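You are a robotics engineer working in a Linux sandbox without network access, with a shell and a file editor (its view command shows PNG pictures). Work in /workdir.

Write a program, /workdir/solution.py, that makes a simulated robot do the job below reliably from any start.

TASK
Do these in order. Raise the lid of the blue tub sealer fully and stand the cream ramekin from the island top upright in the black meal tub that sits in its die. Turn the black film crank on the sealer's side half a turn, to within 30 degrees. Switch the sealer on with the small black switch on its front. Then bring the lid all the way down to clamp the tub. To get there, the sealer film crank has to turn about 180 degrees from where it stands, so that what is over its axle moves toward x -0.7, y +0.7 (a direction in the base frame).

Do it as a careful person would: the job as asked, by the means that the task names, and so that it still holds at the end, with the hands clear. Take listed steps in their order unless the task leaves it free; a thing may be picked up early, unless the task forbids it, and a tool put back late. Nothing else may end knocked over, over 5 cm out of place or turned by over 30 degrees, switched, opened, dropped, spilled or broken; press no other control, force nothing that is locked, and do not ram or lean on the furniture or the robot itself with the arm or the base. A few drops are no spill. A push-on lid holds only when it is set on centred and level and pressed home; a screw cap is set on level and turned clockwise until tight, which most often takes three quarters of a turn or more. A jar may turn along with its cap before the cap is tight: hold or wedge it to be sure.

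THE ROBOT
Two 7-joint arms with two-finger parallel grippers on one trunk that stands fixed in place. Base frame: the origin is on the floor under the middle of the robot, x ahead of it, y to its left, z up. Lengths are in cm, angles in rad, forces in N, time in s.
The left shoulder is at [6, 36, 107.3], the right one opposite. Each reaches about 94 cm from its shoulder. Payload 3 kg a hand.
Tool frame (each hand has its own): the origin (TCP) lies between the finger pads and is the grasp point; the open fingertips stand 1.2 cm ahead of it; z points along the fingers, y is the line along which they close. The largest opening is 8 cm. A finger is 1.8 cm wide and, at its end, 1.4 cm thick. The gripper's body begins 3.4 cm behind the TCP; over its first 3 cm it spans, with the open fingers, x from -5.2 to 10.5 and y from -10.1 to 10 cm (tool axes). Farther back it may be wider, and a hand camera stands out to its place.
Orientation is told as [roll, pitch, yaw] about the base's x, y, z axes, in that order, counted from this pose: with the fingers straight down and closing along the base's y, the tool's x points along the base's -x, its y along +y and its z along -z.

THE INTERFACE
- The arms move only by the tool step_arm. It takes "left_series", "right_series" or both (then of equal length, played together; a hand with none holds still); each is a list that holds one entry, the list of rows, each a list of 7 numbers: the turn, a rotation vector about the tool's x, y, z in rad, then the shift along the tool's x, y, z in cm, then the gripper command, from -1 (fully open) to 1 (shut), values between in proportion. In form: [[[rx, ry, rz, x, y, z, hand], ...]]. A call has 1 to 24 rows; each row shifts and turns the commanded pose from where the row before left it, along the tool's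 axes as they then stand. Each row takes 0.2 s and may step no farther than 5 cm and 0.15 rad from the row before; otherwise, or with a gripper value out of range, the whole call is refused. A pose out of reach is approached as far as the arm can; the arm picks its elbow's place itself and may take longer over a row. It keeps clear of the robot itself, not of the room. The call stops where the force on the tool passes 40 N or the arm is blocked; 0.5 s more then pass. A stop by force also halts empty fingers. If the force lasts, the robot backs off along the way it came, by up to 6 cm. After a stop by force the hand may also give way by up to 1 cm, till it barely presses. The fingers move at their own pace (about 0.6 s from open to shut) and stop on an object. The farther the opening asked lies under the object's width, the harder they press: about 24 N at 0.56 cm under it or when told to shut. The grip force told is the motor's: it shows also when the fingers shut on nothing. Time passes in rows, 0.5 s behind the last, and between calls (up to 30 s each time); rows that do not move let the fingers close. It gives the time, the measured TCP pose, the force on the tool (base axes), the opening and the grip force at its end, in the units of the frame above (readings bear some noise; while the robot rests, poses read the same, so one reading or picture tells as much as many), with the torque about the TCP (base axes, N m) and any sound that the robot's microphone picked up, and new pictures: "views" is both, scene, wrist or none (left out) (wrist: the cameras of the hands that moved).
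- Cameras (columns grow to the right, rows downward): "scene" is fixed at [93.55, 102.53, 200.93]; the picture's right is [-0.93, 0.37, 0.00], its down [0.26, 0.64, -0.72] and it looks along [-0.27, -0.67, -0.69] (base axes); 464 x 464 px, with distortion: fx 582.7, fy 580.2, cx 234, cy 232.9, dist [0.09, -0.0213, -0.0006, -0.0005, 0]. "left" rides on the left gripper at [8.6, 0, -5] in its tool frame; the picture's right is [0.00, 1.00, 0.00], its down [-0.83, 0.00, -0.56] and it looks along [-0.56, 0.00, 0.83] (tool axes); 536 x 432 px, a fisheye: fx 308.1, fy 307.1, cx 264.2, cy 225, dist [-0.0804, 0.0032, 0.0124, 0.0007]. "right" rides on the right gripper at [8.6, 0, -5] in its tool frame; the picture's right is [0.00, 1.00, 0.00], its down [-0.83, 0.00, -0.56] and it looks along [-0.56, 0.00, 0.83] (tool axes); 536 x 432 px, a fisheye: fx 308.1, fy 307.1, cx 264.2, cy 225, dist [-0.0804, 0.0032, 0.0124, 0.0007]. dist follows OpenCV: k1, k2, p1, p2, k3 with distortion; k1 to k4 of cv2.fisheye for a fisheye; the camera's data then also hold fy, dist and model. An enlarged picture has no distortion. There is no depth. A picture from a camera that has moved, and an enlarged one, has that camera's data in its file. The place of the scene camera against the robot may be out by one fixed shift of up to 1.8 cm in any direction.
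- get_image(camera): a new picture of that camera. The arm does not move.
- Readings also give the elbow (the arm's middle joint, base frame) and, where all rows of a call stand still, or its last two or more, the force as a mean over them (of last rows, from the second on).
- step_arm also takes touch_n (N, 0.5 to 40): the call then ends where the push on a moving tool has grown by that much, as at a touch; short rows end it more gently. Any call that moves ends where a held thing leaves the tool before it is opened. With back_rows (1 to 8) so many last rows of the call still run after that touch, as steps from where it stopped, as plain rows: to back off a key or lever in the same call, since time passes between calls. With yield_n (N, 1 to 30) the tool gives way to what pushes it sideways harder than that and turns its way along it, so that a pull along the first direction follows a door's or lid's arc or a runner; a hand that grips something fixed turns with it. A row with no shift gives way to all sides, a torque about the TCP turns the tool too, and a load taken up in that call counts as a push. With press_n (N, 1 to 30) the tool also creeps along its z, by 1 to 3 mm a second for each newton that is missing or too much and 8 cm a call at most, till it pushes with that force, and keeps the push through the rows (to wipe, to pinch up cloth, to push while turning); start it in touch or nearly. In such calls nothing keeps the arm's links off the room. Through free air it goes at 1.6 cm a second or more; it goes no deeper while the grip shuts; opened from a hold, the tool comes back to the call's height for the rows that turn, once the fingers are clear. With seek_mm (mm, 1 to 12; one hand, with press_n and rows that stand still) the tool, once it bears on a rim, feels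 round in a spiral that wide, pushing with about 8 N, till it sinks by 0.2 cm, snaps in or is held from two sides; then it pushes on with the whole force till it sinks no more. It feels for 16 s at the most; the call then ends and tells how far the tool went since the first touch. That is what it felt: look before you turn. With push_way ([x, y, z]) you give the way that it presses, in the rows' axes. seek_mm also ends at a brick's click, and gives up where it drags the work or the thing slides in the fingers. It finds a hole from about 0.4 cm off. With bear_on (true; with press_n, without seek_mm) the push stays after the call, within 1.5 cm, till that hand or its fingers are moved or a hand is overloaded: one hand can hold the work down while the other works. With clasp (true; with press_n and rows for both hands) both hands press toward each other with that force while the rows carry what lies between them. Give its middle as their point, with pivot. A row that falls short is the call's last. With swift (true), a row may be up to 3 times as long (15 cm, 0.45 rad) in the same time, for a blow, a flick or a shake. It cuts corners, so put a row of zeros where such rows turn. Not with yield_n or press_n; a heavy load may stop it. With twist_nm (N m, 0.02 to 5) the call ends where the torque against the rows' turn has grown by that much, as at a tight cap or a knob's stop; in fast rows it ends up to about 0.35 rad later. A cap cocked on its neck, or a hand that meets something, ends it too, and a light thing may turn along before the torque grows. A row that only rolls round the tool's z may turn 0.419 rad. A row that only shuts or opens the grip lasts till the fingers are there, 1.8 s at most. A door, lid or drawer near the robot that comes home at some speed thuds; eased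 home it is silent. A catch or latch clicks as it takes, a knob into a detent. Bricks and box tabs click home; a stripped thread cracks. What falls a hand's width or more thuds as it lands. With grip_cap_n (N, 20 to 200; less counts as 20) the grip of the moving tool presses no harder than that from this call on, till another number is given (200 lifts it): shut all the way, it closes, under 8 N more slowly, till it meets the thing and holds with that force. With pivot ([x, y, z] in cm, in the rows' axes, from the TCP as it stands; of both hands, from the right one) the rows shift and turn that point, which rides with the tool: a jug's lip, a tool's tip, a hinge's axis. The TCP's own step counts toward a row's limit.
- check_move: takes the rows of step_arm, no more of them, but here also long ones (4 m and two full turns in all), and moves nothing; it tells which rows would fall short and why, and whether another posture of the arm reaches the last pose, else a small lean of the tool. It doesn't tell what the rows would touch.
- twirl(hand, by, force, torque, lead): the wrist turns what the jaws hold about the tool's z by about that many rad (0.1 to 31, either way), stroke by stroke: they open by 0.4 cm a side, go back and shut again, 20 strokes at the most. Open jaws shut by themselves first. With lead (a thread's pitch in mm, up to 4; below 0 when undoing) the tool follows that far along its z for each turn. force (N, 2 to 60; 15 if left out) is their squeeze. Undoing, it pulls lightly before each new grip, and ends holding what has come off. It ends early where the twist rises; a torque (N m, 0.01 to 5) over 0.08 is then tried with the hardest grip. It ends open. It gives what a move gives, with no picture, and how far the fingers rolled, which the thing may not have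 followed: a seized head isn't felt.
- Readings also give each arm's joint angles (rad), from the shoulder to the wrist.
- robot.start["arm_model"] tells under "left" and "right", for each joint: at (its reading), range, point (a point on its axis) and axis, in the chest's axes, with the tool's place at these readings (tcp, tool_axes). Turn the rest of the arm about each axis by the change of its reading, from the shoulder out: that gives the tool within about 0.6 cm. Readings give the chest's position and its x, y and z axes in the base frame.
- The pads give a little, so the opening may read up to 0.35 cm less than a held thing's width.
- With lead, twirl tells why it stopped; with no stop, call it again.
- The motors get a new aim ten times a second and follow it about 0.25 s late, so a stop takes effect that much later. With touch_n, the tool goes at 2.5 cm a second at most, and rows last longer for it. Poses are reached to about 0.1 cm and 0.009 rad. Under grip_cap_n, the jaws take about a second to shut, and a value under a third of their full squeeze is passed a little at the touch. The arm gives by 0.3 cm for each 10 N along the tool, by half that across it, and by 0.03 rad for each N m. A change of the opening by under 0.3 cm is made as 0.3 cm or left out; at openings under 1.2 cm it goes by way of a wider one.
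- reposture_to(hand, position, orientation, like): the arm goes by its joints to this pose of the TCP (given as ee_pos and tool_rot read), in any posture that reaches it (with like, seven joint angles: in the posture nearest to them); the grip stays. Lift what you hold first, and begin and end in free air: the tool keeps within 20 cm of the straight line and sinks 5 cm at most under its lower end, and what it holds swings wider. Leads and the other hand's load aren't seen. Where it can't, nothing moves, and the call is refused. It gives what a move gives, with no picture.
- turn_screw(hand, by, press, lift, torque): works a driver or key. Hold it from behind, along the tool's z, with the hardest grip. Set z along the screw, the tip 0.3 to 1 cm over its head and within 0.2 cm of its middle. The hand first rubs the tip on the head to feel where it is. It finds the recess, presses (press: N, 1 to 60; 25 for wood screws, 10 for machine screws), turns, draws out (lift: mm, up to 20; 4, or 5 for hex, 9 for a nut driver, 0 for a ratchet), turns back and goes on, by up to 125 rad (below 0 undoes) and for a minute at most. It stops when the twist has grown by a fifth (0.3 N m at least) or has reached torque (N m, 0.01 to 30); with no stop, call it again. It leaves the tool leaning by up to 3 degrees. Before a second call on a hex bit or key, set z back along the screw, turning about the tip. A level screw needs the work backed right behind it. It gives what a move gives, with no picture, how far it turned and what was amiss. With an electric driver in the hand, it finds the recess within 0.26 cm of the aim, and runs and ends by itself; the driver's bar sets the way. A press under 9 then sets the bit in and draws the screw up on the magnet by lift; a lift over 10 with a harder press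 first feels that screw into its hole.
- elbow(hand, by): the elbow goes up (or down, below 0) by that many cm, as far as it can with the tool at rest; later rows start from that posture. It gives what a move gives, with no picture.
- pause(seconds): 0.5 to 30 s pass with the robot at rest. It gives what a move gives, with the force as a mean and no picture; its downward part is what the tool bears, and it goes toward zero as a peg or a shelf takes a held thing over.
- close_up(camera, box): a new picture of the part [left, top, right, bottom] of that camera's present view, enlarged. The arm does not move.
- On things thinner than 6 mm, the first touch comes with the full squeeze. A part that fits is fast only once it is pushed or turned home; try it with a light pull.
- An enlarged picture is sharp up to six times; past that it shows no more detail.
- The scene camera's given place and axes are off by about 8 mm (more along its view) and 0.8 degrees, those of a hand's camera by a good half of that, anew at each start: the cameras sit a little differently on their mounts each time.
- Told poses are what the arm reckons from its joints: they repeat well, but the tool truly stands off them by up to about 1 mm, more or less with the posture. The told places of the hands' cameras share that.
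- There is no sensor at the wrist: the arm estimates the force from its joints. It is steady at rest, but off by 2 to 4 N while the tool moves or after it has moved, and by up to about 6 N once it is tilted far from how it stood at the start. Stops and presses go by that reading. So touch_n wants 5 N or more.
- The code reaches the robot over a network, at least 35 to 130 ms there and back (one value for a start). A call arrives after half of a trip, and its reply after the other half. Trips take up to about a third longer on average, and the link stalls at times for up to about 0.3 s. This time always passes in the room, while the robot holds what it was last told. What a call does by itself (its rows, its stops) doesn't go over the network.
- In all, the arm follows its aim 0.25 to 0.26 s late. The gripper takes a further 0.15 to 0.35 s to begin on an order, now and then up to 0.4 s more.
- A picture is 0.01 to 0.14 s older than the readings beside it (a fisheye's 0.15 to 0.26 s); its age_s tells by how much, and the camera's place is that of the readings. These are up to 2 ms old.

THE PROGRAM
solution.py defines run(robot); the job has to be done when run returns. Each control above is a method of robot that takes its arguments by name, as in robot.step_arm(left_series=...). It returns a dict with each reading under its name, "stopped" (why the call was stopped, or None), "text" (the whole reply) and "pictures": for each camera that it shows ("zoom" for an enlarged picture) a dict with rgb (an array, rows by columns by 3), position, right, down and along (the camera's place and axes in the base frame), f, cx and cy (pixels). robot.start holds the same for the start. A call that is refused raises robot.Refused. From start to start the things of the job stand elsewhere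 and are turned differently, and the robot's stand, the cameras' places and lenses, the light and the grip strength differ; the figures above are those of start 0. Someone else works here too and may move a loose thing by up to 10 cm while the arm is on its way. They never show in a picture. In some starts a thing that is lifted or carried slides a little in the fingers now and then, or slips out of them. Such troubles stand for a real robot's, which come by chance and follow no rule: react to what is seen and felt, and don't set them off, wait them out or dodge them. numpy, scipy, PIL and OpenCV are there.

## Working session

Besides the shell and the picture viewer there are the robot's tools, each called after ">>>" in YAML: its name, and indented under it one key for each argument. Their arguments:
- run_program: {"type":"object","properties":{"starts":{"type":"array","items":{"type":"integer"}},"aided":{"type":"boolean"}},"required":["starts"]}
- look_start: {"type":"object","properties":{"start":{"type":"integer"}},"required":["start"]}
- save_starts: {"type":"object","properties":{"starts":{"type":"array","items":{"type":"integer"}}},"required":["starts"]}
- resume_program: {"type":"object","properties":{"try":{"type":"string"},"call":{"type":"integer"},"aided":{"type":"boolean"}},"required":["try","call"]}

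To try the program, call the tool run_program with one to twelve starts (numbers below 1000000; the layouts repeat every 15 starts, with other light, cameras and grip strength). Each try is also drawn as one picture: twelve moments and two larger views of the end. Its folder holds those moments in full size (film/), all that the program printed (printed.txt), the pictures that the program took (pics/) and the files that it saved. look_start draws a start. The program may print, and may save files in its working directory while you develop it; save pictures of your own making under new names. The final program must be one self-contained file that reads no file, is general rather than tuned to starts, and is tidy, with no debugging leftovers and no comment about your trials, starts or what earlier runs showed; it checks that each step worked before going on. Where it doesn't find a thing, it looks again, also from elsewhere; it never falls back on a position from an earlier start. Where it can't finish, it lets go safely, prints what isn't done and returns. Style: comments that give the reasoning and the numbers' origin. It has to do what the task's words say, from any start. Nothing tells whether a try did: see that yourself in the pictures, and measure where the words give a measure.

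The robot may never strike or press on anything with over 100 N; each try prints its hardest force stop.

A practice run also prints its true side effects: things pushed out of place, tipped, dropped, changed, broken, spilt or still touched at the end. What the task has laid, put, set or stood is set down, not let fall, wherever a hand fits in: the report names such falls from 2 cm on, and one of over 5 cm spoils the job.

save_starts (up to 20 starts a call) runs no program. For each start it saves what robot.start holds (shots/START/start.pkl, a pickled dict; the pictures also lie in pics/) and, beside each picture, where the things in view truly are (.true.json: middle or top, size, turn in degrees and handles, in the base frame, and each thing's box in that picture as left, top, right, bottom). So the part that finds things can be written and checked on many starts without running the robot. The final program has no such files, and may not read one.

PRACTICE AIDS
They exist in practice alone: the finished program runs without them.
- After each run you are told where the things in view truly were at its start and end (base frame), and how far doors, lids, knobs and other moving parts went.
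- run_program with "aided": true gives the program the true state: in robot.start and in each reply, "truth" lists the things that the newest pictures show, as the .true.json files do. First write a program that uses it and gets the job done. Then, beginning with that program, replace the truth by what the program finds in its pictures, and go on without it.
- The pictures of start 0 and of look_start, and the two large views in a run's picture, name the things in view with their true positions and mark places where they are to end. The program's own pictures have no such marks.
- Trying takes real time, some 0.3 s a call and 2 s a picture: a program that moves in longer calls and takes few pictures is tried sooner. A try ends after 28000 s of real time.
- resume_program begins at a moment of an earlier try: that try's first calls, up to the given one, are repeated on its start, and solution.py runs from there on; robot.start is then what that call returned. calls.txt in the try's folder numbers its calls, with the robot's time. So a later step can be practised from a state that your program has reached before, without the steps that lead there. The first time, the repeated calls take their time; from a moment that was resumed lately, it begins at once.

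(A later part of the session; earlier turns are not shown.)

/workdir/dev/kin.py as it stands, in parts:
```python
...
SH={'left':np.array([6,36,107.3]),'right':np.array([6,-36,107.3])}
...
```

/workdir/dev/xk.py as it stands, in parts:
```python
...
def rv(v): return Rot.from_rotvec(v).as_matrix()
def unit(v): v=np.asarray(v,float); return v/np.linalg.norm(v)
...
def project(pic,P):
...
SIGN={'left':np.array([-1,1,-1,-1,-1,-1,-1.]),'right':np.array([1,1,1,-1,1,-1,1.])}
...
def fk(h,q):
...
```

>>> run_program:
  starts: [1]
  aided: true

```text
start 1: the program ran to its end; ended at 35 s after 46 calls; force stops 0; side effects: none; picture: runs/003_start1/film.png
truly, at the start (base frame, cm): sealer lid middle [71.0, 2.4, 101.6], turned to 3.0 degrees (shut 0.0, open 85.0); ramekin middle [59.7, 31.3, 90.0], turned 3.0 degrees; sealer film crank middle [70.0, -13.7, 97.2], turned to -0.0 degrees (shut 0.0, open 360.0); tub sealer power switch middle [81.0, 16.4, 90.9], turned to -0.0 degrees (shut 0.0, open 50.0)
truly, at the end (base frame, cm): sealer lid middle [71.0, -4.3, 112.0], turned to 67.2 degrees (shut 0.0, open 85.0); ramekin middle [59.7, 31.3, 90.0], turned 3.0 degrees; meal tub middle [71.0, 3.0, 96.7], turned 0.0 degrees; sealer film crank middle [70.0, -13.7, 97.2], turned to -0.0 degrees (shut 0.0, open 360.0); tub sealer power switch middle [81.0, 16.4, 90.9], turned to -0.0 degrees (shut 0.0, open 50.0); sponge middle [90.1, 11.5, 89.8]; label printer print button middle [95.5, 2.2, 94.5], slid to -0.0 (shut 0.0, open 0.5); spray bottle trigger middle [109.5, 7.3, 110.5], turned to -0.0 degrees (shut 0.0, open 20.0); label printer power switch middle [103.0, 2.5, 95.4], turned to -0.0 degrees (shut 0.0, open 50.0); printer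 roll cover middle [99.0, -6.5, 95.3], turned to -0.0 degrees (shut 0.0, open 95.0); label printer plug middle [100.0, -15.8, 107.5], turned 180.0 degrees
truly, parts that move: sealer lid turns from 0 (shut) to 85 (open) degrees: 3 at the start, 3 to 67.2 on the way, 67.2 at the end; sealer film crank turns from 0 (shut) to 360 (open) degrees: -0 at the start, -0 to -0 on the way, -0 at the end; tub sealer power switch turns from 0 (shut) to 50 (open) degrees: -0 at the start, -0 to -0 on the way, -0 at the end; thermometer switch slides from 0 (shut) to 12 (open) mm: 0 at the start, 0 to 0 on the way, 0 at the end; label printer print button slides from 0 (shut) to 5 (open) mm: -0 at the start, -0 to -0 on the way, -0 at the end; label printer power switch turns from 0 (shut) to 50 (open) degrees: -0 at the start, -0 to -0 on the way, -0 at the end; printer roll cover turns from 0 (shut) to 95 (open) degrees: -0 at the start, -0 to -0 on the way, -0 at the end; spray bottle trigger turns from 0 (shut) to 20 (open) degrees: -0 at the start, -0 to -0 on the way, -0 at the end
 0.4, -0.03] [35.0] ["left joints allow a turn about the tool's z of: [4.712, -1.92]"]
left t 21.9 err [-0.01  0.13 -0.05] 0.002 F [10.6, 8.4, -7.4] w 1.6 q [2.388, -0.346, -1.915, 1.789, -0.14, 0.641, 0.546] 
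43 [-0.01, 0.31, 0.05] [42.7] ["left joints allow a turn about the tool's z of: [4.712, -1.745]"]
left t 23.0 err [-0.04  0.    0.12] 0.002 F [13.4, 6.2, -5.8] w 1.6 q [2.588, -0.349, -2.035, 1.632, -0.311, 0.815, 0.668] 
51 [-0.11, 0.55, -0.06] [51.1] ["left joints allow a turn about the tool's z of: [4.712, -1.396]"]
left t 24.1 err [-0.04  0.11  0.08] 0.004 F [5.1, 13.1, -4.5] w 1.6 q [2.801, -0.412, -2.128, 1.442, -0.499, 1.025, 0.761] 
59 [-0.15, 0.4, 0.05] [59.0] ["left joints allow a turn about the tool's z of: [4.538, -1.222]"]
left t 25.1 err [-0.07  0.14  0.14] 0.008 F [9.4, 8.8, -2.8] w 1.6 q [2.875, -0.737, -1.77, 1.178, -1.04, 1.412, 0.911] 
67 [0.06, 0.48, 0.18] [66.8] ['left hand out of reach, approached as far as the arm can: row 2 (row 2: joint 1 at its end (1 is at the shoulder); short by 0.1 cm and 0.0 rad)', "left joints allow a turn about the tool's z of: [4.538, -1.047]"]
left t 26.0 err [-0.07  3.48 -0.94] 0.149 F [9.7, 8.4, -2.0] w 1.6 q [2.862, -0.829, -1.641, 1.168, -1.173, 1.48, 0.939] 
75 [0.0, 0.42, 0.19] [67.1] ['left hand out of reach, approached as far as the arm can: row 1 (row 1: joint 1 at its end (1 is at the shoulder); short by 1.9 cm and 0.07 rad)', "left joints allow a turn about the tool's z of: [4.538, -1.047]"]
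left t 26.9 err [-0.07  7.05 -1.59] 0.288 F [10.2, 8.0, -1.7] w 1.6 q [2.862, -0.829, -1.641, 1.166, -1.173, 1.48, 0.939] 
83 [0.09, 0.48, 0.19] [67.1] ['left hand out of reach, approached as far as the arm can: row 1 (row 1: joint 1 at its end (1 is at the shoulder); short by 2.7 cm and 0.105 rad)', "left joints allow a turn about the tool's z of: [4.538, -1.047]"]
left t 27.7 err [-0.07 10.69 -1.75] 0.428 F [10.5, 7.7, -1.6] w 1.6 q [2.864, -0.829, -1.641, 1.166, -1.173, 1.482, 0.937] 
91 [0.11, 0.52, 0.22] [67.2] ['left hand out of reach, approached as far as the arm can: row 1 (row 1: joint 1 at its end (1 is at the shoulder); short by 3.0 cm and 0.122 rad)', "left joints allow a turn about the tool's z of: [4.538, -1.047]"]
grip 4.79 0.0 [5.0, 2.8, 0.4] None
left t 31.0 err [ 1.51 -0.36 -3.89] 0.008 F [2.3, 3.4, 0.0] w 4.79 q [2.861, -0.784, -1.613, 1.14, -1.14, 1.531, 0.92] 
left t 34.2 err [ 0.02  0.08 -0.03] 0.008 F [0.3, 0.7, 2.1] w 4.79 q [2.625, -0.965, -1.473, 1.213, -1.014, 1.85, -0.571]
```

```bash
cd /workdir; cut -c1-220 runs/003_start1/printed.txt | grep -v '^left_\|^right_' | head -32; cat > dev/mont.py <<'E'
import sys,pickle,numpy as np
from PIL import Image
def load(f): return Image.fromarray(pickle.load(open(f,'rb'))['rgb']) if f.endswith('.pkl') else Image.open(f).convert('RGB')
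n=int(sys.argv[1]); ims=[load(f) for f in sys.argv[2:]]
w=max(i.width for i in ims);h=max(i.height for i in ims)
M=Image.new('RGB',(w*n,h*((len(ims)+n-1)//n)))
for i,im in enumerate(ims): M.paste(im,(i%n*w,i//n*h))
M.save('/workdir/pics/m.png')
E
cd runs/003_start1; python3 ../../dev/mont.py 3 side.pkl crank.pkl top.pkl grasp.pkl tub.pkl open.pkl
```

```text
right t 2.2 err [-0.01  0.06 -0.02] 0.007 F [1.1, -0.3, 0.4] w 8.0 q [0.487, -0.571, 0.305, 2.567, 0.033, 0.984, 0.747] 
right t 5.3 err [-0.05  0.04  0.06] 0.007 F [-1.0, -0.5, 0.8] w 8.0 q [0.414, 0.592, 0.169, 0.571, 0.079, 2.229, 0.6] 
right t 8.6 err [ 0.08 -0.01 -0.02] 0.004 F [1.3, -1.4, 0.0] w 8.0 q [0.311, -0.649, 0.024, 2.005, 0.014, 1.785, 0.33] 
[ 1.76317814 -1.16488995 -1.59253064  2.28685964 -0.08919676  0.2429796
  0.13637051]
t: 12.0
chest position: [0.03, -0.01, 107.31]
chest axes: [[1.0, -0.0001, 0.0], [0.0001, 1.0, 0.0], [0.0, 0.0, 1.0]]
left t 13.1 err [-0.03 -0.    0.01] 0.006 F [0.7, 2.9, 0.7] w 4.81 q [1.763, -1.138, -1.588, 2.286, -0.023, 0.246, 0.093] 
left t 15.1 err [ 0.02 -0.02  0.04] 0.003 F [2.8, 2.5, 1.7] w 4.81 q [2.08, -1.164, -1.719, 2.136, -0.012, 0.101, 0.082] 
grip 1.6 23.8 [3.2, 3.2, 1.6] None
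left t 17.6 err [0.03 0.03 0.01] 0.002 F [4.5, 3.5, -9.5] w 1.6 q [2.089, -0.939, -1.712, 2.115, 0.01, 0.162, 0.178] 
11 [0.26, 0.23, -0.16] [11.0] ["left joints allow a turn about the tool's z of: [4.538, -2.618]"]
left t 18.7 err [ 0.02 -0.02  0.14] 0.004 F [7.8, 2.1, -9.0] w 1.6 q [2.108, -0.737, -1.71, 2.07, 0.017, 0.253, 0.271] 
19 [0.06, 0.31, -0.08] [19.3] ["left joints allow a turn about the tool's z of: [4.712, -2.443]"]
left t 19.8 err [ 0.02  0.07 -0.05] 0.003 F [8.0, 5.5, -8.7] w 1.6 q [2.147, -0.565, -1.733, 2.004, 0.007, 0.363, 0.354] 
27 [0.1, 0.26, -0.3] [26.9] ["left joints allow a turn about the tool's z of: [4.712, -2.269]"]
left t 20.8 err [-0.01  0.05  0.03] 0.001 F [12.6, 5.0, -7.0] w 1.6 q [2.232, -0.422, -1.798, 1.909, -0.037, 0.492, 0.442] 
35 [-0.03, 0.4, -0.03] [35.0] ["left joints allow a turn about the tool's z of: [4.712, -1.92]"]
left t 21.9 err [-0.01  0.13 -0.05] 0.002 F [10.6, 8.4, -7.4] w 1.6 q [2.388, -0.346, -1.915, 1.789, -0.14, 0.641, 0.546] 
43 [-0.01, 0.31, 0.05] [42.7] ["left joints allow a turn about the tool's z of: [4.712, -1.745]"]
left t 23.0 err [-0.04  0.    0.12] 0.002 F [13.4, 6.2, -5.8] w 1.6 q [2.588, -0.349, -2.035, 1.632, -0.311, 0.815, 0.668] 
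51 [-0.11, 0.55, -0.06] [51.1] ["left joints allow a turn about the tool's z of: [4.712, -1.396]"]
left t 24.1 err [-0.04  0.11  0.08] 0.004 F [5.1, 13.1, -4.5] w 1.6 q [2.801, -0.412, -2.128, 1.442, -0.499, 1.025, 0.761] 
59 [-0.15, 0.4, 0.05] [59.0] ["left joints allow a turn about the tool's z of: [4.538, -1.222]"]
left t 25.1 err [-0.07  0.14  0.14] 0.008 F [9.4, 8.8, -2.8] w 1.6 q [2.875, -0.737, -1.77, 1.178, -1.04, 1.412, 0.911] 
67 [0.06, 0.48, 0.18] [66.8] ['left hand out of reach, approached as far as the arm can: row 2 (row 2: joint 1 at its end (1 is at the shoulder); short by 0.1 cm and 0.0 rad)', "left joints allow a turn about the tool's 
left t 26.0 err [-0.07  3.48 -0.94] 0.149 F [9.7, 8.4, -2.0] w 1.6 q [2.862, -0.829, -1.641, 1.168, -1.173, 1.48, 0.939] 
75 [0.0, 0.42, 0.19] [67.1] ['left hand out of reach, approached as far as the arm can: row 1 (row 1: joint 1 at its end (1 is at the shoulder); short by 1.9 cm and 0.07 rad)', "left joints allow a turn about the tool's 
left t 26.9 err [-0.07  7.05 -1.59] 0.288 F [10.2, 8.0, -1.7] w 1.6 q [2.862, -0.829, -1.641, 1.166, -1.173, 1.48, 0.939] 
83 [0.09, 0.48, 0.19] [67.1] ['left hand out of reach, approached as far as the arm can: row 1 (row 1: joint 1 at its end (1 is at the shoulder); short by 2.7 cm and 0.105 rad)', "left joints allow a turn about the tool'
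left t 27.7 err [-0.07 10.69 -1.75] 0.428 F [10.5, 7.7, -1.6] w 1.6 q [2.864, -0.829, -1.641, 1.166, -1.173, 1.482, 0.937] 
```

View /workdir/pics/m.png

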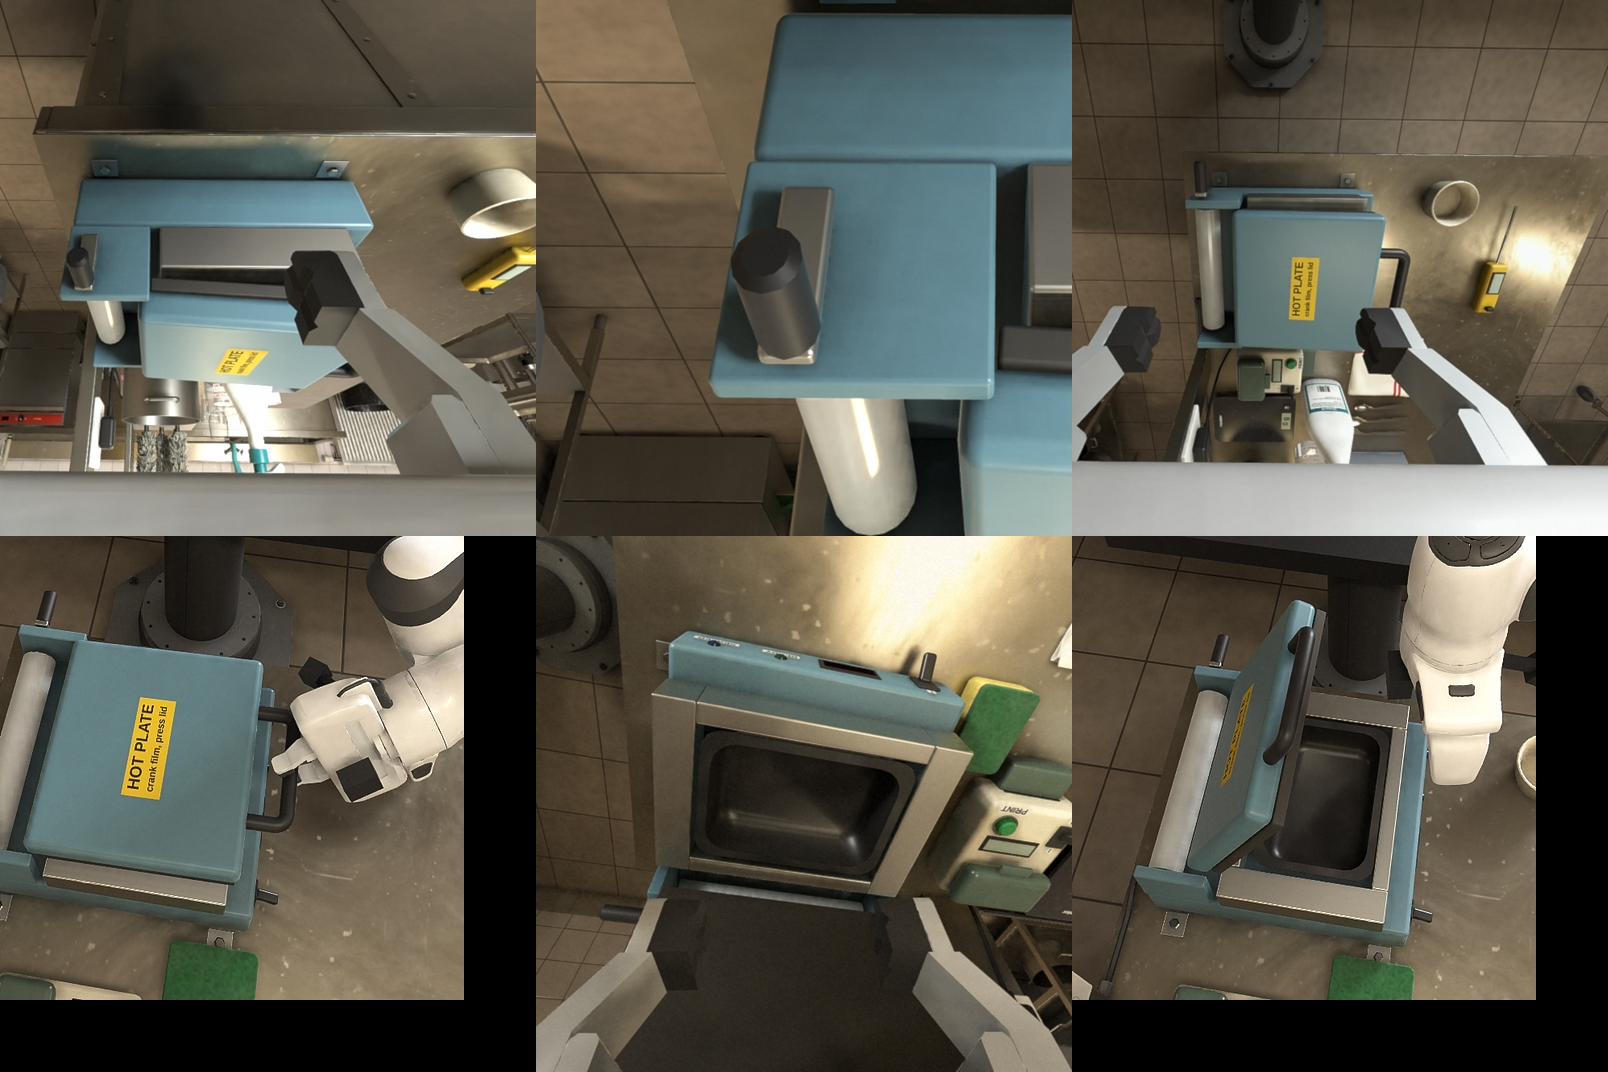

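```bash
cd /workdir/dev; cat > meas.py <<'E'
from xk import *
def L(f): return pickle.load(open(f,'rb'))
def ray(p,px):
    a=(px[0]-p['cx'])/p['f'];b=(px[1]-p['cy'])/p.get('fy',p['f'])
    return unit(p['along']+a*p['right']+b*p['down'])
def hit(p,px,ax,val,o=np.array([71,0,88.]),S=np.eye(3)):
    c=S.T@(p['position']-o); d=S.T@ray(p,px); return np.round(c+d*(val-c[ax])/d[ax],2)
def tri(obs,o=np.array([71,0,88.]),S=np.eye(3)):
    A=np.zeros((3,3));b=np.zeros(3)
    for p,px in obs:
        d=ray(p,px);M=np.eye(3)-np.outer(d,d);A+=M;b+=M@p['position']
    return np.round(S.T@(np.linalg.solve(A,b)-o),2)
def box(lo,hi,T=lambda p:p):
    c=np.array([[ (lo,hi)[(i>>k)&1][k] for k in range(3)] for i in range(8)],float); c=T(c)
    return [(c[i],c[i|1<<k]) for i in range(8) for k in range(3) if not i>>k&1]
def lidT(th):
    return lambda P:(P-[0,-9.2,13.5])@rv([np.radians(th),0,0]).T+[0,-9.2,13.5]
def draw(p,segs,o=np.array([71,0,88.]),S=np.eye(3),k=1):
    im=cv2.resize(p['rgb'],None,fx=k,fy=k,interpolation=cv2.INTER_CUBIC)
    for a,b in segs:
        P=o+(np.linspace(a,b,10))@S.T
        if ((P-p['position'])@p['along']).min()<1: continue
        cv2.polylines(im,[((project(p,P)*k+(k-1)/2)*16).astype(np.int32)],False,(255,0,255),1,cv2.LINE_AA,4)
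    return im
E
python3 -c "
from meas import *
R='../runs/003_start1/'
side,crank,top,tub,op,gr=[L(R+n+'.pkl') for n in 'side crank top tub open grasp'.split()]; fr=L('../runs/002_start1/front.pkl')
print('base bottom',hit(side,(81,181),2,0),hit(side,(355,181),2,0))
print('base top',hit(side,(74,226),0,-13),hit(side,(372,226),0,-13))
print('cheek',[hit(crank,p,0,-13.1) for p in [(212,163),(458,165),(458,381),(174,378)]])
print('crank',[hit(crank,p,0,-14) for p in [(247,187),(293,187),(224,357),(276,357)]],hit(crank,(232,258),2,12.4))
print('crank top',hit(top,(127,162),2,12.4),hit(top,(129,196),2,12.4))
print('front',[hit(fr,p,1,15) for p in [(124,248),(418,248),(120,303),(421,303),(225,281),(157,281),(265,260),(329,287),(368,258),(395,288)]])
print('switch',[hit(fr,p,0,10) for p in [(384,245),(382,272)]],[hit(tub,p,0,10) for p in [(394,118),(389,145)]])
print('die',tri([(fr,(120,358)),(tub,(118,159))]),tri([(fr,(417,359)),(tub,(437,213))]))
print('die z',[hit(tub,p,2,10.6) for p in [(118,159),(437,213),(162,188),(398,222),(155,321),(340,346)]])
print('tub',[hit(tub,p,2,11.2) for p in [(280,205),(270,213),(165,260),(175,260),(360,290),(370,295),(250,328),(250,335)]])
print('island edge',hit(side,(37,135),2,0),hit(side,(500,135),2,0))
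print('label',[hit(top,p,2,15.2) for p in [(220,257),(247,257),(241,320),(217,320)]])
print('lid',[hit(top,p,2,z) for p,z in [((164,213),14.6),((314,214),15.8),((166,347),14.6)]])
print('handle',[hit(top,p,2,15.1) for p in [(322,253),(331,280)]],[hit(fr,p,1,16.9) for p in [(185,385),(355,385)]])
"
python3 -c "
from xk import *
Q=np.array([[1.763, -1.138, -1.588, 2.286, -0.023, 0.246, 0.093],[2.08, -1.164, -1.719, 2.136, -0.012, 0.101, 0.082],[2.089, -0.939, -1.712, 2.115, 0.01, 0.162, 0.178],[2.108, -0.737, -1.71, 2.07, 0.017, 0.253, 0.271],[2.147, -0.565, -1.733, 2.004, 0.007, 0.363, 0.354],[2.232, -0.422, -1.798, 1.909, -0.037, 0.492, 0.442],[2.388, -0.346, -1.915, 1.789, -0.14, 0.641, 0.546],[2.588, -0.349, -2.035, 1.632, -0.311, 0.815, 0.668],[2.801, -0.412, -2.128, 1.442, -0.499, 1.025, 0.761],[2.875, -0.737, -1.77, 1.178, -1.04, 1.412, 0.911]])
def jac(h,q):
    P,F=fk(h,q);z=F[:,:,2];return np.r_[np.cross(z,P[-1]-P).T/100,z.T]*SIGN[h]
for a,b in zip(Q,Q[1:]):
    n=np.linalg.svd(jac('left',(a+b)/2))[2][-1]; n*=np.sign(n[0]); print(np.round(n,2),np.round(n@(b-a),3),np.round(np.linalg.norm(b-a),2),np.round(fk('left',b)[0][3],1))
"
```

```text
base bottom [-12.85 -16.26   0.  ] [-12.91  15.5    0.  ]
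base top [-13.   -16.12   6.  ] [-13.    14.82   5.93]
cheek [array([-13.1 , -16.37,   6.01]), array([-13.1 ,  -8.3 ,   6.06]), array([-13.1 ,  -8.26,  12.98]), array([-13.1 , -16.34,  12.92])]
crank [array([-14.  , -14.9 ,   7.39]), array([-14.  , -13.46,   7.39]), array([-14.  , -14.81,  12.68]), array([-14.  , -13.36,  12.67])] [-19.39 -13.83  12.4 ]
crank top [-19.24 -13.92  12.4 ] [-14.31 -13.97  12.4 ]
front [array([-13.25,  15.  ,   1.05]), array([13.84, 15.  ,  0.9 ]), array([-12.94,  15.  ,   6.88]), array([13.46, 15.  ,  6.75]), array([-3.82, 15.  ,  4.57]), array([-9.9, 15. ,  4.6]), array([-0.26, 15.  ,  2.3 ]), array([ 5.45, 15.  ,  5.15]), array([ 9.15, 15.  ,  2.04]), array([11.32, 15.  ,  5.23])]
switch [array([10.  , 17.54,  2.54]), array([10.  , 16.08,  4.29])] [array([10.  , 17.38,  2.61]), array([10.  , 15.2 ,  3.93])]
die [-13.28  11.66  10.63] [13.41 12.11 10.78]
die z [array([-13.14,  11.64,  10.6 ]), array([13.43, 12.06, 10.6 ]), array([-9.67,  9.85, 10.6 ]), array([10.55, 10.6 , 10.6 ]), array([-9.72, -5.63, 10.6 ]), array([10.9 , -5.58, 10.6 ])]
tub [array([ 0.03, 10.5 , 11.2 ]), array([-0.61,  9.62, 11.2 ]), array([-8.97,  3.08, 11.2 ]), array([-8.07,  3.26, 11.2 ]), array([ 9.78,  3.13, 11.2 ]), array([10.98,  2.71, 11.2 ]), array([ 0.29, -4.09, 11.2 ]), array([ 0.49, -5.14, 11.2 ])]
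island edge [-20.4  -19.65  -0.  ] [-20.41  26.92   0.  ]
label [array([-5.65, -0.25, 15.2 ]), array([-5.67,  3.81, 15.2 ]), array([ 5.59,  3.71, 15.2 ]), array([ 5.61, -0.24, 15.2 ])]
lid [array([-12.26,  -8.56,  14.6 ]), array([-12.53,  12.52,  15.8 ]), array([11.69, -8.79, 14.6 ])]
handle [array([-6.34, 15.05, 15.1 ]), array([-1.79, 17.23, 15.1 ])] [array([-6.39, 16.9 , 15.33]), array([ 6.81, 16.9 , 15.27])]
[ 0.02  0.22  0.03  0.    0.78 -0.   -0.59] 0.011 0.4 [ 27.5  57.8 118.7]
[ 0.03  0.2   0.02  0.    0.78 -0.   -0.59] 0.005 0.25 [ 26.1  54.7 125. ]
[ 0.05  0.24 -0.03 -0.    0.78  0.   -0.58] 0.002 0.25 [ 24.3  50.8 129.9]
[ 0.07  0.3  -0.1  -0.    0.77  0.   -0.55] 0.003 0.23 [ 22.7  46.7 133.3]
[ 0.14  0.34 -0.21  0.    0.75 -0.   -0.51] -0.004 0.26 [ 21.3  42.6 135.4]
[ 0.27  0.35 -0.39  0.01  0.68 -0.03 -0.44] -0.007 0.32 [ 21.   39.5 136.1]
[ 0.39  0.32 -0.55  0.02  0.57 -0.07 -0.34] -0.012 0.39 [ 22.   37.2 135.7]
[ 0.42  0.29 -0.64  0.03  0.5  -0.12 -0.26] -0.018 0.43 [ 24.   35.  134.5]
[ 0.25  0.37 -0.63  0.05  0.56 -0.24 -0.2 ] -0.762 0.88 [ 29.8  34.1 129.6]
```

```bash
cd /workdir/dev; python3 -c "
from meas import *
from PIL import Image
d=L('../shots/3/start.pkl'); p=d['pictures']['scene']; Z=np.zeros(3)
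def circ(p,im,c,r):
    px=project(p,c); cv2.circle(im,tuple(int(a) for a in px*2),int(2*r*p['f']/((c-p['position'])@p['along'])),(0,255,0),1)
ARM=[(0,0,-7.5,0,5.6),(1,0,0,7.5,5.6),(1,0,-8,1,6),(1,0,-15,0,5.8),(2,0,0,-9,6),(2,4,2.5,-4,5.8),(2,8.25,5.6,0,5.6),(3,0,0,5.6,5.6),(3,0,0,0,5.6),(3,-4.5,4,2.5,5.8),(3,-8.25,9,0,6),
(4,0,0,-23,5.8),(4,0,4.5,-18,4.8),(4,0,7.5,-13,3.8),(4,0,8.5,-7,4),(4,0,8.3,0,5),(4,0,2,0,5),(5,0,0,0,5.2),(5,4.5,0,0,5.2),(5,8.8,3.6,0,4.8),(5,8.8,-1,0,4.8),(6,0,0,-13.5,4.8),(6,0,-6.5,-12.3,3)]
out=[]
for s in (3,1):
  d=L(f'../shots/{s}/start.pkl'); p=d['pictures']['scene']
  im=draw(p,box([-15,-47,70],[15,47,74])+box([-9,-3,74],[-3,3,170]),o=Z,k=2)
  for h in SH:
    P,F=fk(h,d[h+'_joint angles'])
    for i,x,y,z,r in ARM: circ(p,im,P[i]+F[i]@[x,y,z],r)
  out.append(im[:600])
Image.fromarray(np.hstack(out)).save('../pics/m.png')
"
```

```text
(no output)
```

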